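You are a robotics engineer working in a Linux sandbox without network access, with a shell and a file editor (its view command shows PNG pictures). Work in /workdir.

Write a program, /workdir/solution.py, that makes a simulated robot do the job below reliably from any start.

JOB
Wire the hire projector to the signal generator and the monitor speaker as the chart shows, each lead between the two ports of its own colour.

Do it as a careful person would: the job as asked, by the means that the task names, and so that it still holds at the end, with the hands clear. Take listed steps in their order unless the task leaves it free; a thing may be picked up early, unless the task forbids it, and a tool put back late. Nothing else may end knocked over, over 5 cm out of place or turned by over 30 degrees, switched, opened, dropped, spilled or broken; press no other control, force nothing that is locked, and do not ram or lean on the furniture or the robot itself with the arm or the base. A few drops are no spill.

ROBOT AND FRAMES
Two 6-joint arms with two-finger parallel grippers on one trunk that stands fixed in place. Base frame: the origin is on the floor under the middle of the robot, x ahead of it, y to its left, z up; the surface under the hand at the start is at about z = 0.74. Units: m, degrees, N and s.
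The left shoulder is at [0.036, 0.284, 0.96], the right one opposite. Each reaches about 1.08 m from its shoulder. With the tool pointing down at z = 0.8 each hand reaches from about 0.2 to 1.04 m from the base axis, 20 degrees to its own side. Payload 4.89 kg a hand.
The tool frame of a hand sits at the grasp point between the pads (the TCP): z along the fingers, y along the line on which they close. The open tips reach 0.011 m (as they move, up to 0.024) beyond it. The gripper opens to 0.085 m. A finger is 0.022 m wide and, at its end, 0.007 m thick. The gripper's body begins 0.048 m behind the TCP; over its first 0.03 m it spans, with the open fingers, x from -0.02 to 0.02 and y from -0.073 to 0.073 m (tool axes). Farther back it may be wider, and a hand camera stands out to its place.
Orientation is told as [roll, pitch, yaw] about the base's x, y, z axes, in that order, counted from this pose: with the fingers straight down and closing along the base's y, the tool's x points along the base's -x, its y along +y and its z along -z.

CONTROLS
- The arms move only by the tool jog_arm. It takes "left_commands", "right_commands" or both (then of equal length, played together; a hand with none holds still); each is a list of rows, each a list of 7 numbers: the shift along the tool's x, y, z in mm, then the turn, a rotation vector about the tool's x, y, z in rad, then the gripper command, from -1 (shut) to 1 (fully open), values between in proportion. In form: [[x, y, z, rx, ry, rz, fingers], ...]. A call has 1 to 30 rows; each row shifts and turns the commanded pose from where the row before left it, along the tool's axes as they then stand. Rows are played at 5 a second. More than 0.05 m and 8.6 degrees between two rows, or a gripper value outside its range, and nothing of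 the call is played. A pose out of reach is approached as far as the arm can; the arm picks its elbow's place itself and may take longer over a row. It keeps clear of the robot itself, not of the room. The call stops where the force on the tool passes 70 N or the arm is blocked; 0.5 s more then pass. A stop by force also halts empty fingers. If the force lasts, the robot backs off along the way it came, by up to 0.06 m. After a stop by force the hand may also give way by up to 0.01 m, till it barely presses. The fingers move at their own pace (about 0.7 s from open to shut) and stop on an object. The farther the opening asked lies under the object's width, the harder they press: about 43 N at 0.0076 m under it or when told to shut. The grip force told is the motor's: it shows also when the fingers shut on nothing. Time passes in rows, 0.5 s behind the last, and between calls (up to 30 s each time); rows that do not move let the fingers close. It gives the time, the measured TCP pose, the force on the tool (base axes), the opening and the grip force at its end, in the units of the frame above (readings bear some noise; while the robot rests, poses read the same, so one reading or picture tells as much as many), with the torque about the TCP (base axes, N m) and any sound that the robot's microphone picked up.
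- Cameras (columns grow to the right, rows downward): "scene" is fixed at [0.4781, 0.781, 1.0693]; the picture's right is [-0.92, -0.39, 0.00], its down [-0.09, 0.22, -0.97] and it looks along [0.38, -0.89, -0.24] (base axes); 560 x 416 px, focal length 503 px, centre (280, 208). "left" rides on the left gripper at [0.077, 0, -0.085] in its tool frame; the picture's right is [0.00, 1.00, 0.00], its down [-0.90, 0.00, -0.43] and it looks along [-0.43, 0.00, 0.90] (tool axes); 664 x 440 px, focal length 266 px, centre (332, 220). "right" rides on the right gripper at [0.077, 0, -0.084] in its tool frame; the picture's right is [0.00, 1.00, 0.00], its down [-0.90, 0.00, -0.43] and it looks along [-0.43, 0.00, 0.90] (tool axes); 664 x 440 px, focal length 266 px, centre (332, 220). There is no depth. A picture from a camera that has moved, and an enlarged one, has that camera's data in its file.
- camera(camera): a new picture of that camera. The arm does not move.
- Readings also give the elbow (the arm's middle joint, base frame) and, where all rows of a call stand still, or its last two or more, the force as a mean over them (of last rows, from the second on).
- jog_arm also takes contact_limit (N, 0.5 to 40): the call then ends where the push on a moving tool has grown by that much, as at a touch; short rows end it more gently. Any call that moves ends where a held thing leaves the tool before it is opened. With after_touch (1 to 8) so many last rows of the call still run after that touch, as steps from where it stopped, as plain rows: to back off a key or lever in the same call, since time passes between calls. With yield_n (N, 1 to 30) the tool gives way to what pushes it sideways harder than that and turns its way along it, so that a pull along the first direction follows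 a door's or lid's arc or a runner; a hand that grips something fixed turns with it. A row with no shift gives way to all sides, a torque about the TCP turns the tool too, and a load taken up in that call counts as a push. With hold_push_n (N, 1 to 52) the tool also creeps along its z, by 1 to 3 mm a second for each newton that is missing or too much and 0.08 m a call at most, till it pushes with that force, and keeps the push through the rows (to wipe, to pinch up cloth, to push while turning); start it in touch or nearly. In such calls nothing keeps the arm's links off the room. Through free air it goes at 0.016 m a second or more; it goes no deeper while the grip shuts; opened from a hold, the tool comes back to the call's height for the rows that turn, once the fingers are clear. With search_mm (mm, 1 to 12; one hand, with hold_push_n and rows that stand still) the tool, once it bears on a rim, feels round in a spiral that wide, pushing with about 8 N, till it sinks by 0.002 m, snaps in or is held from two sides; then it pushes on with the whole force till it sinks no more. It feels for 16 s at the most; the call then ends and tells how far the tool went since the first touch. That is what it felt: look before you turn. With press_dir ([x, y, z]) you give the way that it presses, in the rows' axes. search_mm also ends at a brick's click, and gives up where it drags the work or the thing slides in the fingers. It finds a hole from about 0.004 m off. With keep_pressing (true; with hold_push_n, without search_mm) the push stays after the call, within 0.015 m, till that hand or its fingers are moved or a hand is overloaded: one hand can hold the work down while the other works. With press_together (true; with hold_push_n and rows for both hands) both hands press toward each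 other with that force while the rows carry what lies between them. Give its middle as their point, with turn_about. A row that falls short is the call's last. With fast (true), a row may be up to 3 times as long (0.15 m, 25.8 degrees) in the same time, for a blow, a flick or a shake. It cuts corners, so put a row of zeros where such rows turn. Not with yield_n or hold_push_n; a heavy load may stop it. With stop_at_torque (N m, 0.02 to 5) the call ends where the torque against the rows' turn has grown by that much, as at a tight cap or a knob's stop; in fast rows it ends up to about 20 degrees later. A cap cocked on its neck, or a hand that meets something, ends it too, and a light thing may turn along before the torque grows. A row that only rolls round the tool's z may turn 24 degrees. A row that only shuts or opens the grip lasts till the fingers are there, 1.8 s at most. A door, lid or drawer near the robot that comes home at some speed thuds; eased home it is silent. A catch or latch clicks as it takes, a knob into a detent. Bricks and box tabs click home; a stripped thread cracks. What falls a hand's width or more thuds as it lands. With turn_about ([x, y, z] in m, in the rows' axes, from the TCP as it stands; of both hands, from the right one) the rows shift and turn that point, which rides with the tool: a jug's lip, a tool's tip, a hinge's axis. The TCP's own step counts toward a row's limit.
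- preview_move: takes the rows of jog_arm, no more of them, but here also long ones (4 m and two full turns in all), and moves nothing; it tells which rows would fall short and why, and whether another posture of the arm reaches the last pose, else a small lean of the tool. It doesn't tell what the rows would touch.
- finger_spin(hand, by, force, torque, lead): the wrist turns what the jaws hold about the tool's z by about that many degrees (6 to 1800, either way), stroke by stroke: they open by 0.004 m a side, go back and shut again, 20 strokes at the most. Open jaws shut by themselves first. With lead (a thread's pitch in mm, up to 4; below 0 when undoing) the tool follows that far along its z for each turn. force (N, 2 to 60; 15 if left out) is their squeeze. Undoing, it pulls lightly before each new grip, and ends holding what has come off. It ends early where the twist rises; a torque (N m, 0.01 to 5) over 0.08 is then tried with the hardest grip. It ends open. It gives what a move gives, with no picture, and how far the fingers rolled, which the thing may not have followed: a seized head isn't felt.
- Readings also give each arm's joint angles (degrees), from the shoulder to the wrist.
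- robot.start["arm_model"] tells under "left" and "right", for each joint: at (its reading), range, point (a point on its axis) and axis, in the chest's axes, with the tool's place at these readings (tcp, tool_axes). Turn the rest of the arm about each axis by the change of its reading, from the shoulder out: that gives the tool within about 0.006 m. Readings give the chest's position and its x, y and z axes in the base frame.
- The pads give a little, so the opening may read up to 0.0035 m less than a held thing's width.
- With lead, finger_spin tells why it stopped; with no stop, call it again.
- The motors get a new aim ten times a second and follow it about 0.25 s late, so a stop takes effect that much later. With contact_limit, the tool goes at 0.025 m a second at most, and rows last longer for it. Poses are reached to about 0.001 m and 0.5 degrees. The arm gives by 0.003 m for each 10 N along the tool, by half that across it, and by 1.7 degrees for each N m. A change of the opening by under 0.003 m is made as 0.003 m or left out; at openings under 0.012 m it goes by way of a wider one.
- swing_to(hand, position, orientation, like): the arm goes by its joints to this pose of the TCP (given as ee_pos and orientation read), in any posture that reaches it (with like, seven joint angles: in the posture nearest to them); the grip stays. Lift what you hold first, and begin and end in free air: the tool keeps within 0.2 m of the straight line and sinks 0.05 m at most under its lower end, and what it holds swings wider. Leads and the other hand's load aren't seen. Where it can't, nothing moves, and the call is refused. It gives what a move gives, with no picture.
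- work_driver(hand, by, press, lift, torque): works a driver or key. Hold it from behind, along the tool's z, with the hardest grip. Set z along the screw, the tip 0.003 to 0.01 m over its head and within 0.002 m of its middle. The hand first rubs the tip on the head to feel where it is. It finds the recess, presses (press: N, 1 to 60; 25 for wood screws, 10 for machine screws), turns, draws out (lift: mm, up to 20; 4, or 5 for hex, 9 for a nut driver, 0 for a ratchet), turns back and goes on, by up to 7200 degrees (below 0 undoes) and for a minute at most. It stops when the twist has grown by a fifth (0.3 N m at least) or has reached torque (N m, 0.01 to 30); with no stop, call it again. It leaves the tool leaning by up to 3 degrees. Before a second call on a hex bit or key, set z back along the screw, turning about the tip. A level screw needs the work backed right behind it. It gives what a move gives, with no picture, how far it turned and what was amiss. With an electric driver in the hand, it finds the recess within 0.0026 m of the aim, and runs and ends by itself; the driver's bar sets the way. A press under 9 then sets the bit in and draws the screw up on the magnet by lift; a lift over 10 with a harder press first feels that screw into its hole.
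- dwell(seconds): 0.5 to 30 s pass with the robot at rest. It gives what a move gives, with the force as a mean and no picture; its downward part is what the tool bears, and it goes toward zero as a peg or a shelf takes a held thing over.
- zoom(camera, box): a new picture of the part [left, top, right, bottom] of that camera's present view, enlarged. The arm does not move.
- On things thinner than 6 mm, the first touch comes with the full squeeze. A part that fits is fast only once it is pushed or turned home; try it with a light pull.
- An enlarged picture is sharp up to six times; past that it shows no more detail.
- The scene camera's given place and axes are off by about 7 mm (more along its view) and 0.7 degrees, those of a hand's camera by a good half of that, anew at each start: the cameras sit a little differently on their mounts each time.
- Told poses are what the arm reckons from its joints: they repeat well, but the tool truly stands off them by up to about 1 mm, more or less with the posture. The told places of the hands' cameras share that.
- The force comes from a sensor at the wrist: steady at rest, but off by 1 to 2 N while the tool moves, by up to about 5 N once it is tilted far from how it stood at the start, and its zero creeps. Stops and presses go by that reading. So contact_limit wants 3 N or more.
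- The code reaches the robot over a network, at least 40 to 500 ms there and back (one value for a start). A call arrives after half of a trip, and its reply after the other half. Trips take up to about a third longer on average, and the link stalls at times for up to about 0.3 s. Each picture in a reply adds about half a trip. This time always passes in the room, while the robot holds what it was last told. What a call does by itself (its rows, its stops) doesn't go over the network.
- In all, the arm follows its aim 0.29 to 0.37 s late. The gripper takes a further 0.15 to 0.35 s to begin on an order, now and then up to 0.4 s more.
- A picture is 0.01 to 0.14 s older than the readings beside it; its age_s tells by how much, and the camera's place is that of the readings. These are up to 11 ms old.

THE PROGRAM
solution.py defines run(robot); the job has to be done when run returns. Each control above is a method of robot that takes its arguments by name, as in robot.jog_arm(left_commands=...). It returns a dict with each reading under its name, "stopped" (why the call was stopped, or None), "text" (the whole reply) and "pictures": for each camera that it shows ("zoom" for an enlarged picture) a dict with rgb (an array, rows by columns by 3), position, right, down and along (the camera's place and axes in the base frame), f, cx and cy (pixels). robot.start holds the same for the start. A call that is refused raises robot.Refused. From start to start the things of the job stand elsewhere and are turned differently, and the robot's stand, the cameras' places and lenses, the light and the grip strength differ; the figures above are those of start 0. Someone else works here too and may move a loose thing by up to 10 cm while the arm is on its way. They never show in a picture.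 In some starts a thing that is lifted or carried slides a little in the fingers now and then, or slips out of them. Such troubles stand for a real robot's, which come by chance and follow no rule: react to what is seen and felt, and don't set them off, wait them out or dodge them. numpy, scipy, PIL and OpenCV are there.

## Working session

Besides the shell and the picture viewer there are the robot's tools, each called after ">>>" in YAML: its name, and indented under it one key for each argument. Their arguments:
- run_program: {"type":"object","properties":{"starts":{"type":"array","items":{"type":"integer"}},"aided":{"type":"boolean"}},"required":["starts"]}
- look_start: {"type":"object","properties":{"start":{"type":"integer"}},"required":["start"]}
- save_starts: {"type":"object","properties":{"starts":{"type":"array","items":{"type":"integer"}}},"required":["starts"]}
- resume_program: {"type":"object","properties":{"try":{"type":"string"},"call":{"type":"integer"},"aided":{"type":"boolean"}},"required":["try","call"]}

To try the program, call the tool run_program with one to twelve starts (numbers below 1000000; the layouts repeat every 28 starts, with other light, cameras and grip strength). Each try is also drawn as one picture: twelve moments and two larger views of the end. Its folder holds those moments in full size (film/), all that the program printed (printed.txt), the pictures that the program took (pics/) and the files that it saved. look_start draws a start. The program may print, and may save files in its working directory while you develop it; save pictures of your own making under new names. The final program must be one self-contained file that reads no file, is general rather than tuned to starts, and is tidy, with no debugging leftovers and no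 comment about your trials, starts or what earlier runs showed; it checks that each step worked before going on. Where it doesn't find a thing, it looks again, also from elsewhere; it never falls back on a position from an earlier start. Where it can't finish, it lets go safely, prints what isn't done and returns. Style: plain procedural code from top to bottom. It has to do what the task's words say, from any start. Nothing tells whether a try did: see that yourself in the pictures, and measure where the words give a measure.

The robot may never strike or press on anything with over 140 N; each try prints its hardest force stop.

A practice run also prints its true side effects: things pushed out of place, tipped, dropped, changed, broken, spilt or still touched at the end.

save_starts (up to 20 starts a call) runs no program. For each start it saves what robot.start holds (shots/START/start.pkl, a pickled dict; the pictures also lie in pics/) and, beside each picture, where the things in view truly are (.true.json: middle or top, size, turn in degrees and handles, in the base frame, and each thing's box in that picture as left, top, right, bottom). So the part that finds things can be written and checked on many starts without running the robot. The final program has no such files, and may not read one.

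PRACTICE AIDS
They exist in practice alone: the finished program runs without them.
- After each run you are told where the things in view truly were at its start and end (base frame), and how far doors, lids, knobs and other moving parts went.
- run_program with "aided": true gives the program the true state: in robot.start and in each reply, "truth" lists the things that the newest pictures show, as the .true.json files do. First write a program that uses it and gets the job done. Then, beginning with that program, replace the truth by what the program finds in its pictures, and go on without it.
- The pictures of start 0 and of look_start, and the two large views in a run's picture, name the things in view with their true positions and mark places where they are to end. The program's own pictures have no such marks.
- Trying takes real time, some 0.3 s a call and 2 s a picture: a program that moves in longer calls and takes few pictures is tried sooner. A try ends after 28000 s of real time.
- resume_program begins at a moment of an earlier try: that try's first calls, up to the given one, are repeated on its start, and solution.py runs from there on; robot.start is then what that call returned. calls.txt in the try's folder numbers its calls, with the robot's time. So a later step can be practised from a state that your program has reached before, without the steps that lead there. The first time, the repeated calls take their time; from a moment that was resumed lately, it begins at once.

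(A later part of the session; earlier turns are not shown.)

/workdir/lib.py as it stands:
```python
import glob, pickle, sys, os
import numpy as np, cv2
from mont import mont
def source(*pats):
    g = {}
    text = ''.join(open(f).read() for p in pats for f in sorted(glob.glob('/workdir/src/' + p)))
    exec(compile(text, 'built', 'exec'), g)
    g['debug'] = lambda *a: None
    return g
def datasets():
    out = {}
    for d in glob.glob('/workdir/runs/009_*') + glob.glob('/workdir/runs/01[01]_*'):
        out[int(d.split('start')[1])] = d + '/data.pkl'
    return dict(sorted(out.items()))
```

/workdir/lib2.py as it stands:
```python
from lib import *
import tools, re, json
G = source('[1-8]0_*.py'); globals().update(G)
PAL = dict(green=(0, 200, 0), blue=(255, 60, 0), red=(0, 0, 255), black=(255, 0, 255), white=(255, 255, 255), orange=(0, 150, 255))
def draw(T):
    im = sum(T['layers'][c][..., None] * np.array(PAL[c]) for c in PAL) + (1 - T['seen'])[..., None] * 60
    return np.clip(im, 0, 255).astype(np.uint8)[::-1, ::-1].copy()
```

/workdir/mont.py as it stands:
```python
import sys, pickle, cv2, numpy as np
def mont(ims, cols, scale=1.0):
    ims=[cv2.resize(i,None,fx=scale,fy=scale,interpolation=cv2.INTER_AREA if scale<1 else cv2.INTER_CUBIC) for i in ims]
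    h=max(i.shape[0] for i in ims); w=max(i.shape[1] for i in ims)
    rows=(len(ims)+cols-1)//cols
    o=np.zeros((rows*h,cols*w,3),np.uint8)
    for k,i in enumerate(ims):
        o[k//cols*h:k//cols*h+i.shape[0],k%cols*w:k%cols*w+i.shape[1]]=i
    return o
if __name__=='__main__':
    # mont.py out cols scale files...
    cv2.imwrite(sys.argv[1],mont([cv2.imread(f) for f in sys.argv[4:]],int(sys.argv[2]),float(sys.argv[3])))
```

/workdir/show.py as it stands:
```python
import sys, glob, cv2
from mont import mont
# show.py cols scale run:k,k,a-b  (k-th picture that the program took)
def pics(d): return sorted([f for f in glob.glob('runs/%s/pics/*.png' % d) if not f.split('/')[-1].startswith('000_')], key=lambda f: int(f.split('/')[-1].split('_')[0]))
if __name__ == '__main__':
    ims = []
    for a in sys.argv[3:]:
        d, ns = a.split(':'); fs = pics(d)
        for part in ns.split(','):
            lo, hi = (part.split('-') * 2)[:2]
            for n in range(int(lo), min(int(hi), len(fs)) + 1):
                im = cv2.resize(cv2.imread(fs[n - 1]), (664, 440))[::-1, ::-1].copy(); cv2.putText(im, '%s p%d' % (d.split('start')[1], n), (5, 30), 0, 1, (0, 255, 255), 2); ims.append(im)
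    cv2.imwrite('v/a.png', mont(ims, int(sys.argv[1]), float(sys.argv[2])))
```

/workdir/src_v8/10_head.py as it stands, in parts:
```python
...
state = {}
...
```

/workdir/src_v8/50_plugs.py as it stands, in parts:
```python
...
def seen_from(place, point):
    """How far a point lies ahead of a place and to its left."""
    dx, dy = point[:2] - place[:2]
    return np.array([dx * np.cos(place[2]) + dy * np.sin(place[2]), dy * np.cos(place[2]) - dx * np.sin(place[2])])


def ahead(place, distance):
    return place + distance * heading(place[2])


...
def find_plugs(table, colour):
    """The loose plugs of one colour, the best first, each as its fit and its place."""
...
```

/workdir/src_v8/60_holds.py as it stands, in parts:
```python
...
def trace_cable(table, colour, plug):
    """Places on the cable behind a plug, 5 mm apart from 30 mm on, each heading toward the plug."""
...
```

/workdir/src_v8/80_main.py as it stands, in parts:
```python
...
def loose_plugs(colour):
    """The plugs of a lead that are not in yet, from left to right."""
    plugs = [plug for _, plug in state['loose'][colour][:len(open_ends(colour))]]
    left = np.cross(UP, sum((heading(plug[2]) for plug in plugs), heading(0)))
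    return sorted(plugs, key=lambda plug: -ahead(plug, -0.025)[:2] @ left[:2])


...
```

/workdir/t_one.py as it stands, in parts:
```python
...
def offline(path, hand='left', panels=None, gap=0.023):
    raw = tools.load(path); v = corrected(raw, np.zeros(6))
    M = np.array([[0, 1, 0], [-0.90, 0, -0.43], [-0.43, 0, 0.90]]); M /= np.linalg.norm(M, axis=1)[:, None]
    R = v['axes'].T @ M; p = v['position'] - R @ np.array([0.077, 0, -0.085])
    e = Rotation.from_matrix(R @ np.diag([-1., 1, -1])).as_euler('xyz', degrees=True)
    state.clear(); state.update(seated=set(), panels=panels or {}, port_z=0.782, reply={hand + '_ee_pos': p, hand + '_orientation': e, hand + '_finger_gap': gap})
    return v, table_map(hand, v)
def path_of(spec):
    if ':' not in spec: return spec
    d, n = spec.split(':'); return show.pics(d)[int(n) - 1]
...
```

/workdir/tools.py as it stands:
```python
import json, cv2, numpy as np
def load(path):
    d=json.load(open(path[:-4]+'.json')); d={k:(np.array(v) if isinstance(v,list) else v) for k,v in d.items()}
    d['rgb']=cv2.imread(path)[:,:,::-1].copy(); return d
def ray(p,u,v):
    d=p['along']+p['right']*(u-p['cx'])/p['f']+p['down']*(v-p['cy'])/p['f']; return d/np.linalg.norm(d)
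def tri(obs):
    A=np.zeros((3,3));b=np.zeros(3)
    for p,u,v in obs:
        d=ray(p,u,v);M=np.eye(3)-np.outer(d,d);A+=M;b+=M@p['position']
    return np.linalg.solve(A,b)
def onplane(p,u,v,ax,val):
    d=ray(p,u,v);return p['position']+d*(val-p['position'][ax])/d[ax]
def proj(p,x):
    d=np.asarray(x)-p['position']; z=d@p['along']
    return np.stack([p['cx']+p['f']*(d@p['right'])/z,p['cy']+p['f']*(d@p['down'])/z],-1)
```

View /workdir/runs/040_start228/film.png

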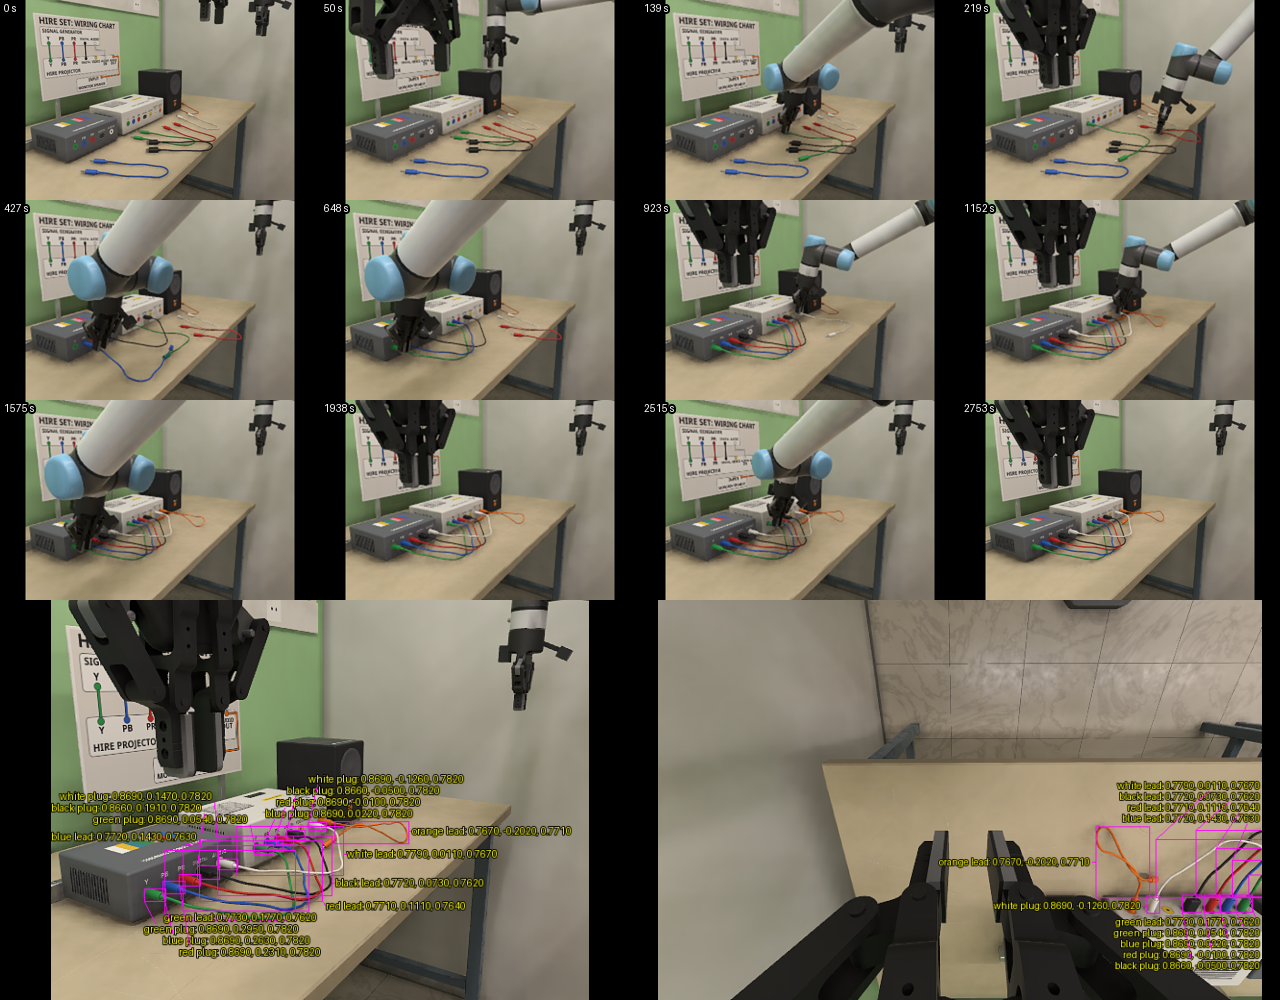

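View /workdir/runs/040_start229/film.png

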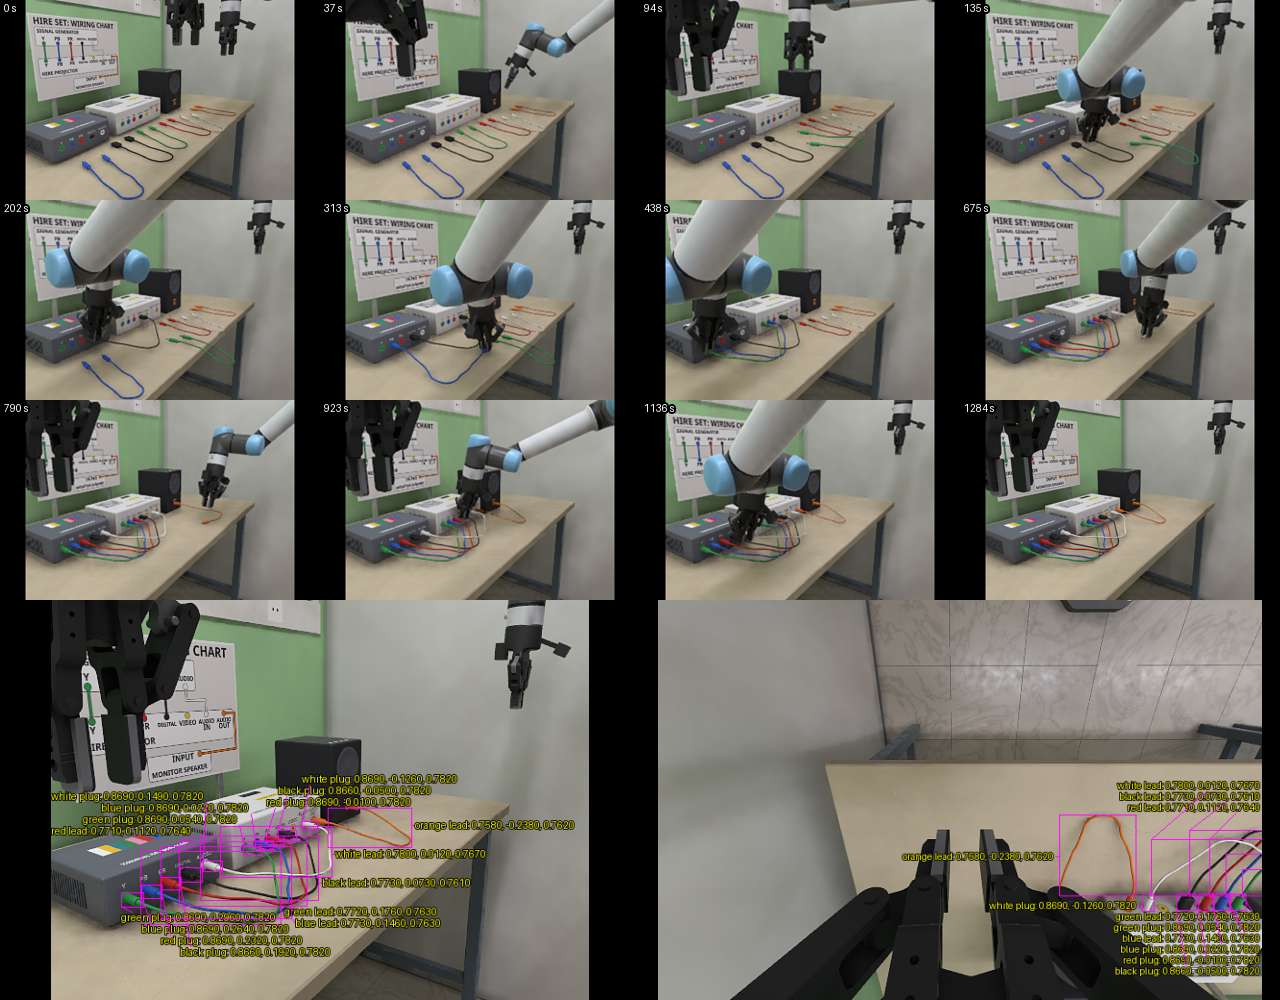

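```bash
cd /workdir && cat > pt.py <<'E'
import sys, glob
from show import pics
d = sys.argv[1]
calls = [l.split() for l in open('runs/%s/calls.txt' % d)]
shots = [c for c in calls if c[3] in ('zoom', 'camera')]
print(' '.join('p%d:c%s:%ss' % (i + 1, c[0], c[1].split('.')[0]) for i, c in enumerate(shots)))
E
python pt.py 040_start228; python show.py 6 0.48 040_start228:17-22,70-105
```

```text
p1:c3:4s p2:c5:6s p3:c7:8s p4:c9:11s p5:c11:13s p6:c13:16s p7:c15:18s p8:c17:20s p9:c20:27s p10:c22:29s p11:c24:32s p12:c26:34s p13:c28:37s p14:c30:39s p15:c32:42s p16:c34:44s p17:c36:47s p18:c38:50s p19:c41:58s p20:c43:61s p21:c45:64s p22:c47:67s p23:c50:75s p24:c52:79s p25:c54:82s p26:c56:84s p27:c58:86s p28:c61:94s p29:c63:97s p30:c65:100s p31:c75:125s p32:c77:128s p33:c79:132s p34:c85:145s p35:c119:193s p36:c121:196s p37:c123:199s p38:c125:203s p39:c135:225s p40:c138:233s p41:c140:236s p42:c142:238s p43:c144:242s p44:c150:260s p45:c171:298s p46:c174:305s p47:c176:309s p48:c182:325s p49:c199:348s p50:c201:352s p51:c203:355s p52:c205:358s p53:c215:384s p54:c217:387s p55:c219:391s p56:c225:405s p57:c264:459s p58:c266:462s p59:c268:464s p60:c270:469s p61:c280:491s p62:c282:493s p63:c284:497s p64:c290:517s p65:c323:565s p66:c326:572s p67:c329:578s p68:c335:598s p69:c382:660s p70:c385:667s p71:c387:669s p72:c389:673s p73:c399:694s p74:c401:696s p75:c403:699s p76:c406:707s p77:c408:710s p78:c410:714s p79:c420:739s p80:c423:746s p81:c425:749s p82:c431:768s p83:c449:795s p84:c452:801s p85:c458:821s p86:c476:844s p87:c479:851s p88:c481:854s p89:c483:857s p90:c493:884s p91:c495:887s p92:c497:890s p93:c503:907s p94:c534:947s p95:c537:956s p96:c539:961s p97:c545:984s p98:c563:1007s p99:c566:1013s p100:c568:1016s p101:c570:1020s p102:c580:1046s p103:c582:1048s p104:c584:1051s p105:c586:1055s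 p106:c596:1079s p107:c598:1082s p108:c600:1084s p109:c602:1087s p110:c604:1090s p111:c610:1109s p112:c626:1131s p113:c628:1134s p114:c630:1137s p115:c632:1140s p116:c634:1142s p117:c661:1187s p118:c690:1235s p119:c731:1312s p120:c762:1372s p121:c793:1426s p122:c821:1471s p123:c860:1534s p124:c887:1578s p125:c888:1578s p126:c890:1580s p127:c893:1588s p128:c895:1590s p129:c897:1593s p130:c899:1595s p131:c901:1598s p132:c904:1606s p133:c906:1609s p134:c908:1611s p135:c910:1614s p136:c913:1621s p137:c915:1625s p138:c917:1628s p139:c919:1630s p140:c921:1632s p141:c923:1635s p142:c925:1638s p143:c927:1641s p144:c929:1644s p145:c938:1661s p146:c940:1663s p147:c943:1670s p148:c945:1673s p149:c947:1676s p150:c949:1678s p151:c951:1681s p152:c953:1683s p153:c955:1686s p154:c957:1690s p155:c966:1706s p156:c968:1708s p157:c971:1716s p158:c973:1718s p159:c975:1721s p160:c977:1723s p161:c979:1726s p162:c982:1734s p163:c984:1737s p164:c986:1739s p165:c988:1742s p166:c991:1749s p167:c993:1752s p168:c995:1755s p169:c997:1758s p170:c999:1760s p171:c1001:1762s p172:c1003:1765s p173:c1005:1768s p174:c1007:1771s p175:c1009:1774s p176:c1018:1792s p177:c1021:1796s p178:c1024:1803s p179:c1026:1805s p180:c1028:1808s p181:c1030:1811s p182:c1032:1813s p183:c1034:1816s p184:c1036:1819s p185:c1038:1822s p186:c1047:1839s p187:c1050:1843s p188:c1053:1850s p189:c1055:1853s p190:c1058:1857s p191:c1060:1860s p192:c1062:1863s p193:c1065:1871s p194:c1067:1874s p195:c1070:1881s p196:c1073:1885s p197:c1075:1887s p198:c1077:1890s p199:c1079:1894s p200:c1088:1910s p201:c1091:1914s p202:c1094:1921s p203:c1096:1924s p204:c1099:1928s p205:c1101:1931s p206:c1103:1933s p207:c1106:1942s p208:c1108:1945s p209:c1110:1948s p210:c1112:1951s p211:c1115:1958s p212:c1117:1961s p213:c1119:1964s p214:c1121:1967s p215:c1123:1969s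 p216:c1125:1972s p217:c1127:1975s p218:c1129:1977s p219:c1131:1980s p220:c1134:1986s p221:c1136:1990s p222:c1139:1998s p223:c1142:2002s p224:c1144:2005s p225:c1146:2007s p226:c1148:2010s p227:c1151:2018s p228:c1153:2021s p229:c1155:2023s p230:c1157:2026s p231:c1160:2033s p232:c1162:2037s p233:c1164:2040s p234:c1166:2042s p235:c1168:2044s p236:c1170:2047s p237:c1172:2050s p238:c1174:2053s p239:c1176:2056s p240:c1179:2062s p241:c1181:2064s p242:c1184:2071s p243:c1186:2074s p244:c1188:2077s p245:c1190:2079s p246:c1192:2082s p247:c1195:2090s p248:c1197:2093s p249:c1199:2095s p250:c1201:2098s p251:c1204:2105s p252:c1206:2108s p253:c1208:2111s p254:c1210:2114s p255:c1212:2116s p256:c1214:2119s p257:c1216:2122s p258:c1218:2124s p259:c1220:2127s p260:c1223:2133s p261:c1225:2135s p262:c1228:2143s p263:c1230:2145s p264:c1232:2148s p265:c1234:2151s p266:c1236:2153s p267:c1239:2162s p268:c1242:2167s p269:c1244:2170s p270:c1246:2173s p271:c1249:2180s p272:c1251:2183s p273:c1253:2186s p274:c1255:2188s p275:c1257:2190s p276:c1259:2193s p277:c1261:2196s p278:c1263:2198s p279:c1265:2201s p280:c1268:2206s p281:c1280:2231s p282:c1282:2233s p283:c1285:2240s p284:c1287:2242s p285:c1289:2245s p286:c1316:2294s p287:c1344:2341s p288:c1373:2388s p289:c1415:2464s p290:c1445:2524s p291:c1476:2578s p292:c1504:2625s p293:c1543:2688s p294:c1571:2735s p295:c1572:2735s p296:c1574:2737s p297:c1577:2745s p298:c1579:2747s p299:c1581:2750s
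```

View /workdir/v/a.png

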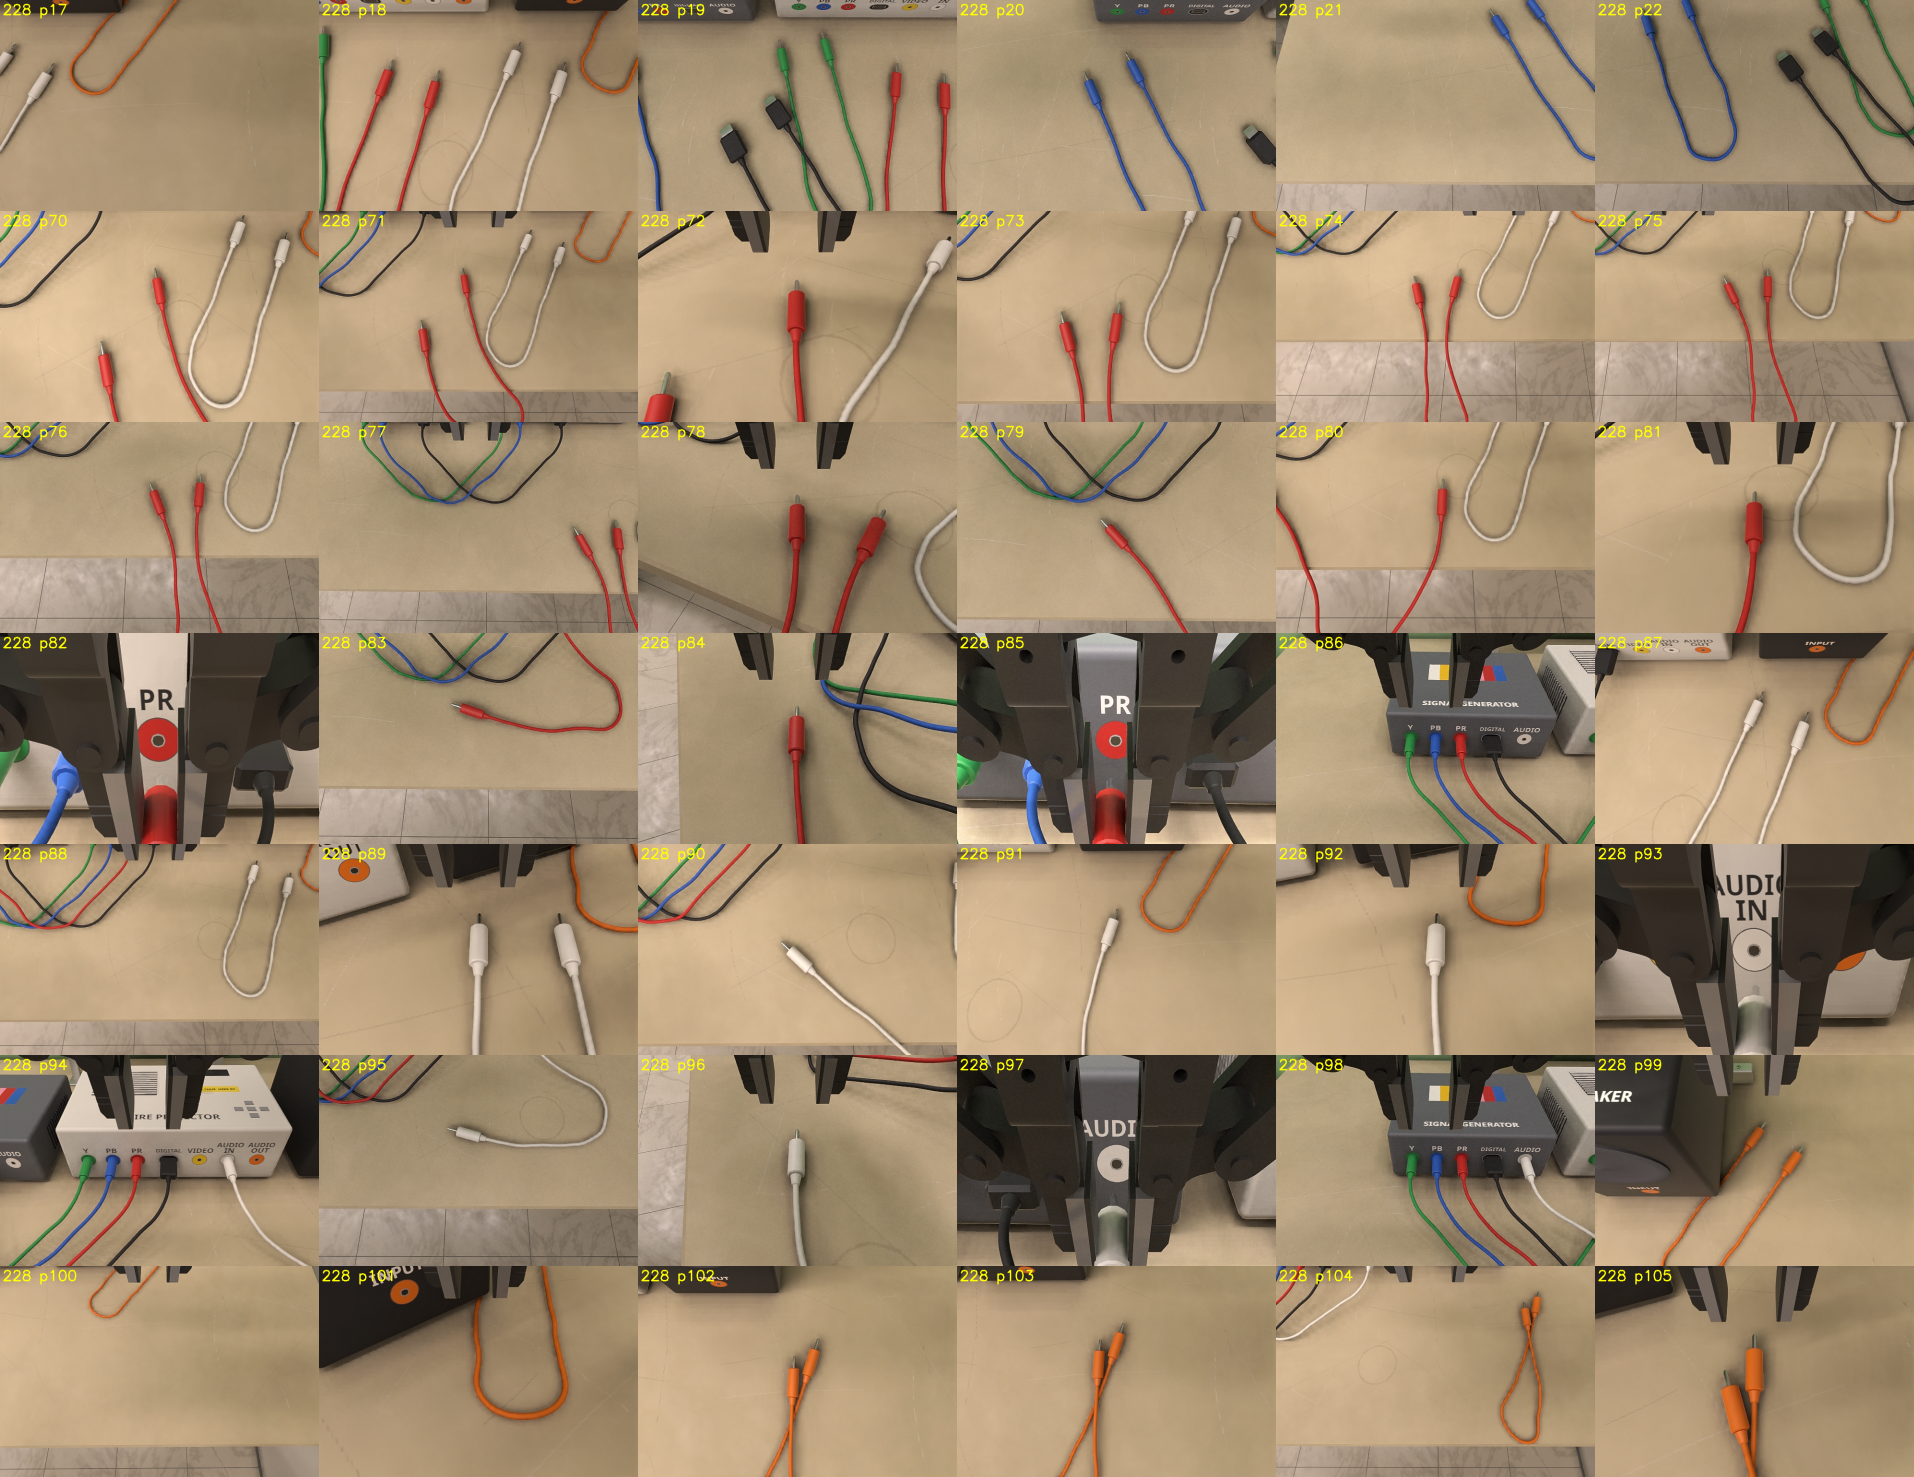

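```bash
cd /workdir && python show.py 4 0.7 040_start228:103-116,143,144
```

```text
(no output)
```

View /workdir/v/a.png

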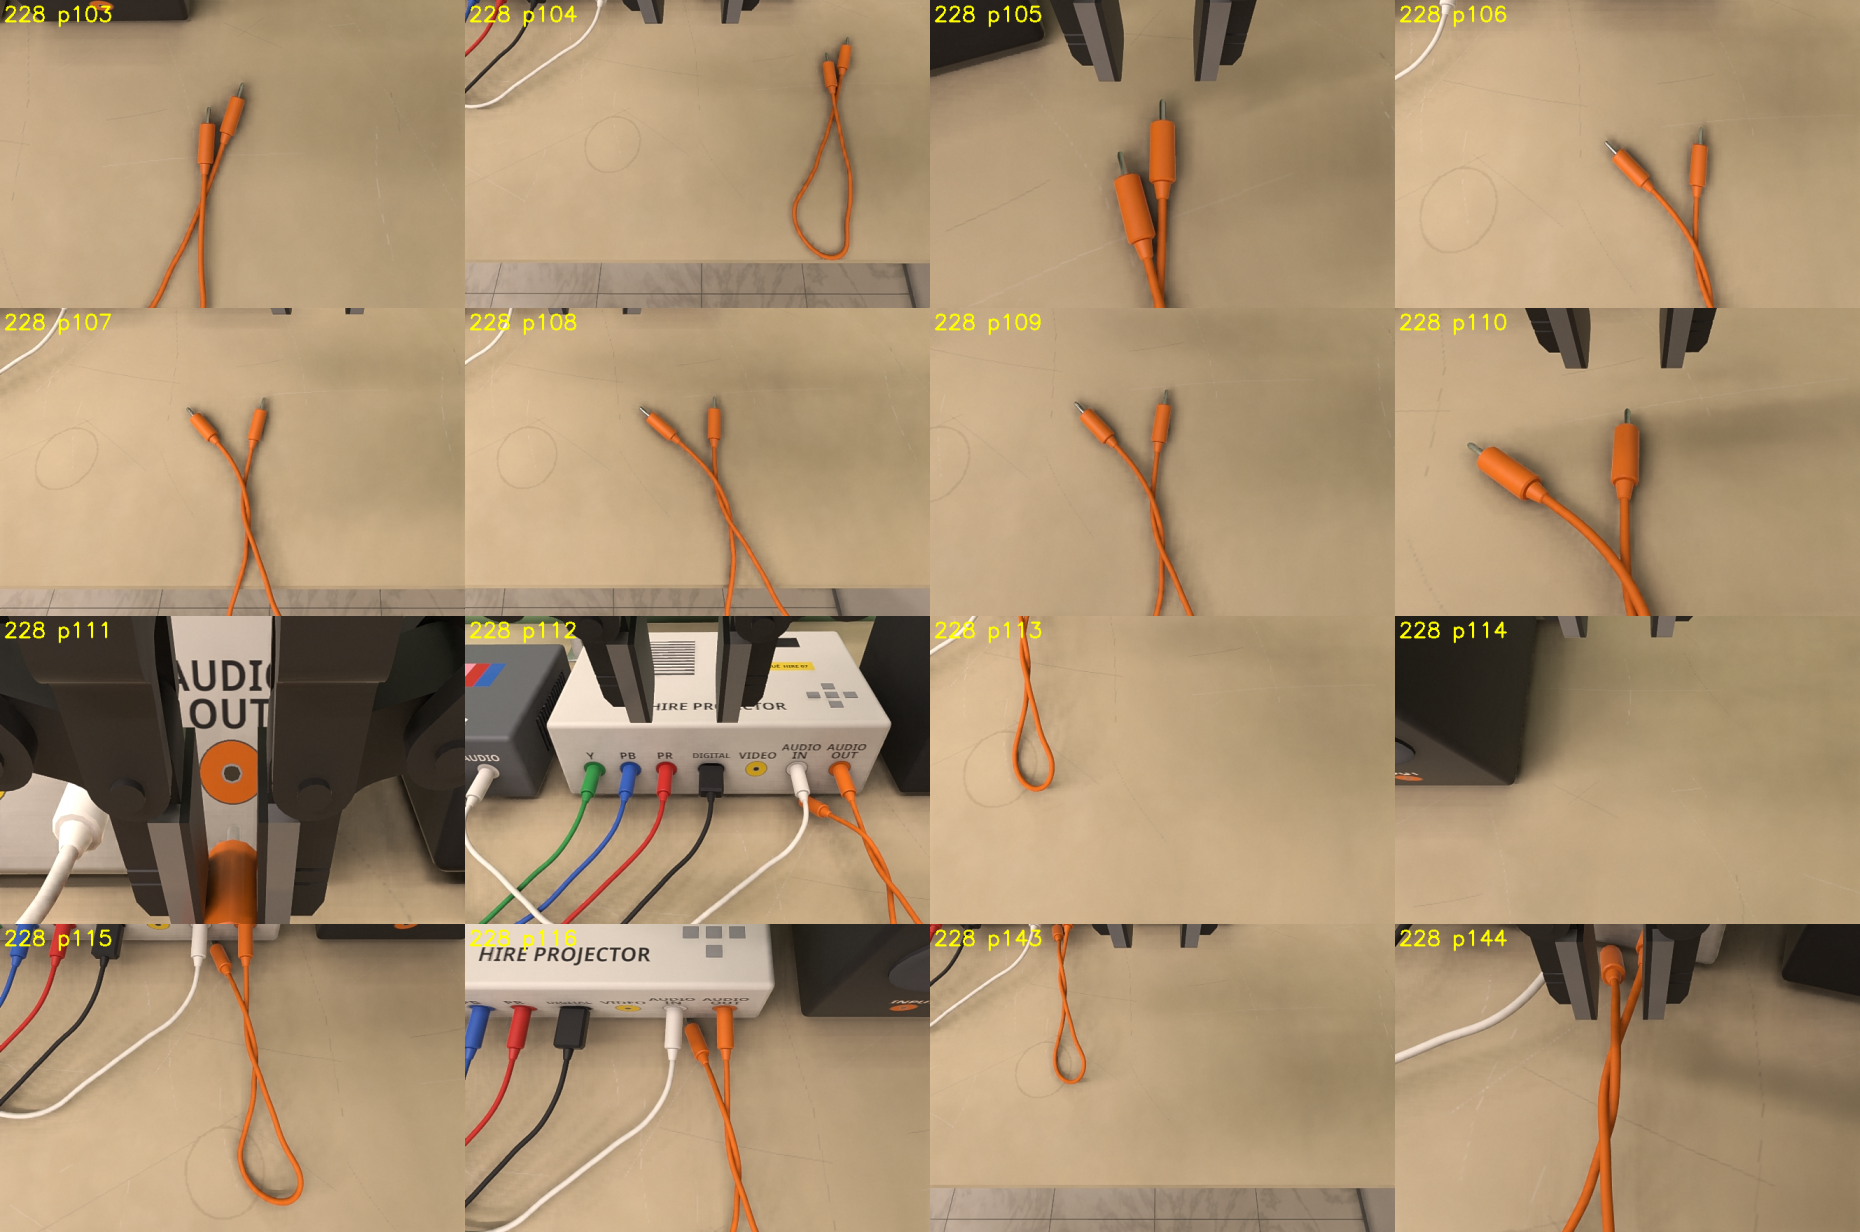

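```bash
cd /workdir && cat t_one.py; cat t_top.py | head -40; ls *.py; ls runs/040_start228/pics | sed -n 1,12p; cat runs/040_start228/pics/$(ls runs/040_start228/pics | grep json | sed -n 8p)
```

```text
from lib2 import *
import show
def offline(path, hand='left', panels=None, gap=0.023):
    raw = tools.load(path); v = corrected(raw, np.zeros(6))
    M = np.array([[0, 1, 0], [-0.90, 0, -0.43], [-0.43, 0, 0.90]]); M /= np.linalg.norm(M, axis=1)[:, None]
    R = v['axes'].T @ M; p = v['position'] - R @ np.array([0.077, 0, -0.085])
    e = Rotation.from_matrix(R @ np.diag([-1., 1, -1])).as_euler('xyz', degrees=True)
    state.clear(); state.update(seated=set(), panels=panels or {}, port_z=0.782, reply={hand + '_ee_pos': p, hand + '_orientation': e, hand + '_finger_gap': gap})
    return v, table_map(hand, v)
def path_of(spec):
    if ':' not in spec: return spec
    d, n = spec.split(':'); return show.pics(d)[int(n) - 1]
if __name__ == '__main__':
    ims = []
    for f in sys.argv[1:]:
        v, T = offline(path_of(f))
        for c in LEADS: print(c, [(p.round(3), round(s, 2)) for s, p in find_plugs(T, c)])
        im = draw(T); k = 440 / max(im.shape[0], im.shape[1] * 440 / 664); im = cv2.resize(im, None, fx=k, fy=k)
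        ims.append(cv2.copyMakeBorder(im, 0, max(440 - im.shape[0], 0), 0, max(664 - im.shape[1], 0), 0)[:440, :664])
    cv2.imwrite('v/a.png', mont(ims, 2, 1))
from t_one import *
import re, glob
def gain(T): return T
def report(spec, colour, near=None):
    v, T = offline(path_of(spec))
    for s, p in find_plugs(T, colour):
        if near is not None and np.linalg.norm(p[:2] - near) > 0.02: continue
        half = PLUG_WIDTH[colour] / 2
        core = patch(T, T['layers']['black'], p, span(-0.014, 0.014), span(-half + 0.002, half - 0.002)).sum()
        own = patch(T, T['layers'][colour], p, span(-0.012, 0.012), span(-half + 0.002, half - 0.002))
        thick = cv2.morphologyEx(T['any'] + 1 - T['seen'], cv2.MORPH_OPEN, np.ones((9, 9)))
        strips = np.outer([-1, 1], span(half + 0.005, half + 0.013)).ravel()
        b = [round(float(patch(T, thick, ahead(p, d), span(-0.012, 0.012), strips, 1.0).sum())) for d in (-0.006, 0, 0.006, 0.012)]
        print(spec, colour, p.round(2), 'fit %.2f black core %.0f missing %.0f' % (s, core, (1 - own).sum()), b)
for spec, c in (('031_start206:50', 'green'), ('031_start206:64', 'green'), ('031_start206:78', 'green'), ('031_start206:82', 'green'), ('031_start206:40', 'green'), ('031_start206:43', 'green'), ('031_start206:24', 'green'),
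                ('031_start203:61', 'white'), ('031_start203:72', 'white'), ('031_start210:35', 'blue'), ('031_start210:35', 'black'), ('031_start210:65', 'blue'), ('031_start210:65', 'black'), ('031_start210:76', 'blue'), ('031_start210:76', 'black')):
    report(spec, c)
print()
for f in sorted(glob.glob('runs/02[0458]_*/log.txt')):
    lines = open(f).read().split('\n')
    for i, l in enumerate(lines):
        m = re.match(r'\[\d+ p(\d+)\] step (\w+) \w+ \d \(array\(\[(.*?)\]\).*, 0\.004\)$', l)
        if m:
            nxt = next((x for x in lines[i + 1:] if ' step ' in x or 'TROUBLE' in x), '')
            print('TROUBLE ' + nxt.split('TROUBLE')[1][:50] if 'TROUBLE' in nxt else 'ok', end=' | ')
            report('%s:%s' % (f.split('/')[1], m[1]), m[2], np.array(m[3].split(','), float)[:2]); print(end='')
base.py
body1.py
body2.py
body3.py
e1.py
ed.py
endshow.py
final_031.py
final_038.py
lib.py
lib2.py
lint.py
mk.py
mont.py
pt.py
resume.py
resume2.py
sheet.py
show.py
solution.py
t_54.py
t_alpha.py
t_ba.py
t_ba2.py
t_blk.py
t_case.py
t_coarse.py
t_col.py
t_dim.py
t_disc.py
t_edge.py
t_face.py
t_find.py
t_fol.py
t_g.py
t_hole.py
t_hue.py
t_m.py
t_m2.py
t_mosaic.py
t_one.py
t_sp.py
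t_st.py
t_top.py
t_w.py
t_wb.py
t_wb2.py
tools.py
000_left.json
000_left.png
000_right.json
000_right.png
000_scene.json
000_scene.png
003_left.json
003_left.png
006_zoom.json
006_zoom.png
008_zoom.json
008_zoom.png
{"position": [0.7699, 0.1036, 0.9171], "right": [0.5714, 0.8207, 0.0006], "down": [0.5763, -0.4018, 0.7117], "along": [0.5843, -0.4063, -0.7025], "f": 531.5, "cx": 332.0, "cy": 220.0, "age_s": 0.038}
```

```bash
cd /workdir && cat lib2.py | head -40; cat > t_x.py <<'E'
from t_one import *
for n in (102, 103, 106, 107, 108, 109):
    v, T = offline(path_of('040_start228:%d' % n), 'right')
    found = find_plugs(T, 'orange')
    state['loose'] = {'orange': found}
    pl = loose_plugs('orange')
    print(n, [(p.round(3), round(s, 2)) for s, p in found], 'order', [p[1].round(3) for p in pl], seen_from(pl[0], ahead(pl[1], -0.14)) if len(pl) > 1 else '')
    for p in pl: print('   ', len(trace_cable(T, 'orange', p)), np.array(trace_cable(T, 'orange', p))[::4, :2].round(3).tolist())
E
python t_x.py
```

```text
from lib import *
import tools, re, json
G = source('[1-8]0_*.py'); globals().update(G)
PAL = dict(green=(0, 200, 0), blue=(255, 60, 0), red=(0, 0, 255), black=(255, 0, 255), white=(255, 255, 255), orange=(0, 150, 255))
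def draw(T):
    im = sum(T['layers'][c][..., None] * np.array(PAL[c]) for c in PAL) + (1 - T['seen'])[..., None] * 60
    return np.clip(im, 0, 255).astype(np.uint8)[::-1, ::-1].copy()
102 [(array([ 0.795, -0.407, -0.329]), np.float64(0.89)), (array([ 0.773, -0.386, -0.036]), np.float64(0.77))] order [np.float64(-0.386), np.float64(-0.407)] [-0.11177612  0.01985606]
    11 [[0.743, -0.385], [0.723, -0.384], [0.703, -0.384]]
    17 [[0.766, -0.398], [0.748, -0.391], [0.729, -0.384], [0.711, -0.376], [0.693, -0.366]]
103 [(array([ 0.796, -0.407, -0.335]), np.float64(0.86)), (array([ 0.774, -0.386, -0.029]), np.float64(0.72))] order [np.float64(-0.386), np.float64(-0.407)] [-0.1113963   0.02116819]
    14 [[0.744, -0.385], [0.724, -0.384], [0.704, -0.384], [0.684, -0.385]]
    21 [[0.767, -0.398], [0.748, -0.391], [0.73, -0.384], [0.711, -0.376], [0.694, -0.366], [0.676, -0.358]]
106 [(array([ 0.724, -0.277,  0.81 ]), np.float64(0.9)), (array([ 0.727, -0.332, -0.145]), np.float64(0.9))] order [np.float64(-0.277), np.float64(-0.332)] [-0.11901578  0.07465723]
    14 [[0.704, -0.299], [0.689, -0.312], [0.672, -0.323], [0.654, -0.331]]
    11 [[0.697, -0.328], [0.677, -0.326], [0.657, -0.327]]
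107 [(array([ 0.728, -0.33 , -0.136]), np.float64(0.85)), (array([ 0.726, -0.274,  0.806]), np.float64(0.85)), (array([ 0.653, -0.326,  0.218]), np.float64(0.56))] order [np.float64(-0.274), np.float64(-0.33)] [-0.12105384  0.07334647]
    27 [[0.705, -0.296], [0.69, -0.309], [0.673, -0.32], [0.655, -0.327], [0.635, -0.331], [0.615, -0.331], [0.595, -0.327]]
    26 [[0.698, -0.326], [0.678, -0.324], [0.658, -0.324], [0.639, -0.328], [0.621, -0.337], [0.603, -0.346], [0.585, -0.354]]
108 [(array([ 0.726, -0.278,  0.817]), np.float64(0.87)), (array([ 0.728, -0.334, -0.145]), np.float64(0.83)), (array([ 0.653, -0.331, -2.904]), np.float64(0.56))] order [np.float64(-0.278), np.float64(-0.334)] [-0.11831896  0.07509488]
    28 [[0.705, -0.3], [0.691, -0.314], [0.675, -0.326], [0.656, -0.333], [0.636, -0.335], [0.616, -0.334], [0.597, -0.329]]
    26 [[0.699, -0.329], [0.679, -0.327], [0.659, -0.328], [0.64, -0.334], [0.623, -0.344], [0.605, -0.353], [0.586, -0.361]]
109 [(array([ 0.727, -0.331, -0.145]), np.float64(0.89)), (array([ 0.725, -0.276,  0.81 ]), np.float64(0.88)), (array([ 0.654, -0.327,  0.214]), np.float64(0.53))] order [np.float64(-0.276), np.float64(-0.331)] [-0.11932175  0.07465413]
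    22 [[0.704, -0.298], [0.69, -0.311], [0.673, -0.322], [0.654, -0.329], [0.635, -0.332], [0.615, -0.332]]
    19 [[0.698, -0.327], [0.678, -0.325], [0.658, -0.325], [0.638, -0.33], [0.619, -0.332]]
```

```bash
cd /workdir && cat > t_x.py <<'E'
from t_one import *
for n in (99,):
    v, T = offline(path_of('040_start228:%d' % n), 'right')
    print(n, [(p.round(3), round(s, 2)) for s, p in find_plugs(T, 'orange')])
E
python t_x.py; python - <<'E'
calls=[l.split() for l in open('/workdir/runs/040_start229/calls.txt')]
t=0;out='';n=0
for c in calls:
    d=float(c[1])-t;t=float(c[1])
    if c[3]!='jog_arm':
        n+=1; out+='\n[p%d c%s %ds] '%(n,c[0],t)
    else: out+='%.1f '%d
print('\n'.join(l for l in out.split('\n') if len(l)>70))
E
python pt.py 040_start225 | tr ' ' '\n' | tail -62 | tr '\n' ' '
```

```text
99 [(array([ 0.927, -0.461, -0.616]), np.float64(0.85)), (array([ 0.962, -0.411, -0.577]), np.float64(0.82))]
[p31 c87 147s] 1.1 0.9 2.0 1.6 1.0 0.9 0.9 1.0 0.9 0.9 1.0 0.9 2.2 1.2 2.5 
[p34 c111 183s] 1.0 0.9 1.9 1.9 1.0 11.7 1.0 1.1 1.5 1.0 0.9 0.9 1.0 0.9 0.9 1.0 1.3 1.1 2.0 
[p41 c155 262s] 1.0 1.0 2.0 1.7 0.9 0.9 0.9 1.0 0.9 1.0 0.9 0.9 1.0 0.9 1.4 1.0 1.3 0.9 1.0 1.3 2.8 1.0 0.9 0.9 0.9 1.0 0.9 1.0 0.9 0.9 1.3 1.2 1.9 
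[p45 c199 323s] 1.0 0.9 2.2 1.6 0.9 1.0 0.9 0.9 1.0 0.9 0.9 1.0 0.9 1.8 1.1 2.1 
[p52 c240 393s] 1.0 1.0 2.4 1.4 1.0 0.9 1.0 0.9 0.9 1.0 0.9 1.3 1.2 2.5 
[p55 c263 433s] 1.0 0.9 2.2 1.6 1.0 0.9 0.9 1.0 0.9 0.9 1.0 0.9 0.9 1.0 1.7 1.2 3.3 3.5 
[p62 c306 511s] 0.9 1.0 2.2 1.8 1.0 0.9 0.9 1.0 0.9 0.9 1.0 0.9 1.3 1.2 4.1 3.5 
[p65 c331 559s] 1.2 0.9 2.0 1.5 0.9 1.0 0.9 0.9 1.0 0.9 0.9 1.0 0.9 0.9 1.8 1.1 3.4 2.9 
[p72 c375 637s] 1.0 0.9 2.1 1.4 0.9 0.9 1.0 0.9 0.9 1.0 0.9 0.9 1.0 0.9 0.9 2.0 1.1 3.8 3.7 
[p75 c403 689s] 1.0 0.9 2.4 1.5 0.9 0.9 1.0 0.9 0.9 1.0 0.9 0.9 1.0 1.8 1.1 2.4 
[p83 c447 765s] 0.9 1.0 2.1 1.7 0.9 1.0 0.9 0.9 1.0 0.9 0.9 1.0 0.9 0.9 1.4 1.1 2.3 
[p86 c473 806s] 1.0 1.0 1.9 1.4 1.0 0.9 1.0 0.9 0.9 1.0 0.9 0.9 1.0 0.9 1.3 1.2 2.9 3.0 1.3 0.9 0.9 1.0 0.9 1.0 0.9 0.9 1.0 0.9 0.9 1.1 1.0 1.3 1.1 1.0 1.3 3.6 1.0 0.9 0.9 1.0 0.9 2.9 3.0 2.9 0.9 1.0 1.3 1.3 1.9 
[p87 c523 870s] 2.8 2.9 1.3 1.0 0.9 0.9 1.0 0.9 1.8 0.9 0.9 1.4 3.2 1.0 0.9 0.9 1.0 0.9 0.9 3.0 2.9 2.9 1.0 1.9 1.2 1.1 2.1 
[p88 c551 912s] 2.4 3.0 1.3 0.9 1.0 0.9 0.9 1.0 0.9 1.8 0.9 0.9 1.6 3.2 1.0 0.9 0.9 1.0 0.9 2.9 3.0 2.9 2.9 1.0 0.9 1.4 1.1 1.9 
[p89 c580 956s] 2.4 3.0 1.5 0.9 1.0 0.9 0.9 1.0 0.9 1.8 0.9 0.9 1.3 3.4 0.9 0.9 1.0 0.9 0.9 3.0 3.6 3.0 2.9 0.9 1.0 1.3 1.1 2.0 
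[p90 c609 1000s] 3.7 4.7 2.9 1.6 0.9 1.0 0.9 0.9 1.0 0.9 1.7 1.0 0.9 1.4 3.3 1.0 0.9 0.9 1.0 0.9 0.9 3.0 2.9 2.9 1.0 0.9 1.8 1.1 4.1 3.6 
[p91 c640 1054s] 3.7 4.5 2.9 1.6 0.9 0.9 1.0 0.9 0.9 1.0 2.4 1.1 2.8 2.9 1.5 1.0 0.9 0.9 1.0 0.9 1.0 0.9 1.3 1.2 0.9 1.3 3.6 1.0 0.9 0.9 1.0 0.9 2.9 3.0 2.9 2.9 1.0 0.9 1.3 1.2 2.5 
[p92 c682 1121s] 2.4 3.0 1.3 0.9 1.0 0.9 1.0 0.9 1.3 1.0 0.9 1.3 3.2 0.9 1.0 0.9 0.9 1.0 0.9 2.9 3.0 2.9 0.9 1.0 1.3 1.1 2.2 
[p93 c710 1161s] 2.5 3.0 1.3 0.9 1.0 0.9 1.0 0.9 0.9 1.8 0.9 0.9 1.2 3.2 1.0 0.9 0.9 1.0 0.9 0.9 3.0 2.9 2.9 1.0 0.9 1.3 1.1 2.0 
[p94 c739 1202s] 2.5 2.9 1.6 0.9 0.9 1.0 0.9 1.0 1.7 1.1 0.9 1.4 3.2 1.0 0.9 0.9 1.0 0.9 3.0 2.9 2.9 3.0 0.9 0.9 1.2 1.1 1.9 
p88:c461:747s p89:c479:766s p90:c481:771s p91:c487:786s p92:c530:843s p93:c558:884s p94:c587:927s p95:c616:967s p96:c670:1048s p97:c699:1092s p98:c728:1134s p99:c755:1172s p100:c768:1188s p101:c770:1190s p102:c773:1197s p103:c775:1199s p104:c777:1202s p105:c779:1203s p106:c781:1205s p107:c783:1208s p108:c786:1214s p109:c789:1218s p110:c791:1220s p111:c793:1223s p112:c796:1229s p113:c798:1232s p114:c800:1234s p115:c802:1236s p116:c804:1238s p117:c806:1240s p118:c808:1243s p119:c811:1250s p120:c813:1252s p121:c815:1254s p122:c817:1257s p123:c819:1259s p124:c822:1265s p125:c824:1267s p126:c826:1270s p127:c828:1272s p128:c830:1274s p129:c832:1276s p130:c835:1283s p131:c838:1287s p132:c840:1289s p133:c842:1292s p134:c845:1298s p135:c847:1301s p136:c849:1303s p137:c851:1305s p138:c853:1307s p139:c855:1309s p140:c857:1312s p141:c860:1319s p142:c863:1323s p143:c865:1325s p144:c867:1327s p145:c869:1329s p146:c872:1336s p147:c874:1338s p148:c876:1340s p149:c878:1342s 
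```

```bash
cd /workdir && python pt.py 040_start225 | tr ' ' '\n' | sed -n '92,104p' | tr '\n' ' '; python show.py 3 0.95 040_start225:98-102,145
```

```text
p92:c530:843s p93:c558:884s p94:c587:927s p95:c616:967s p96:c670:1048s p97:c699:1092s p98:c728:1134s p99:c755:1172s p100:c768:1188s p101:c770:1190s p102:c773:1197s p103:c775:1199s p104:c777:1202s 
```

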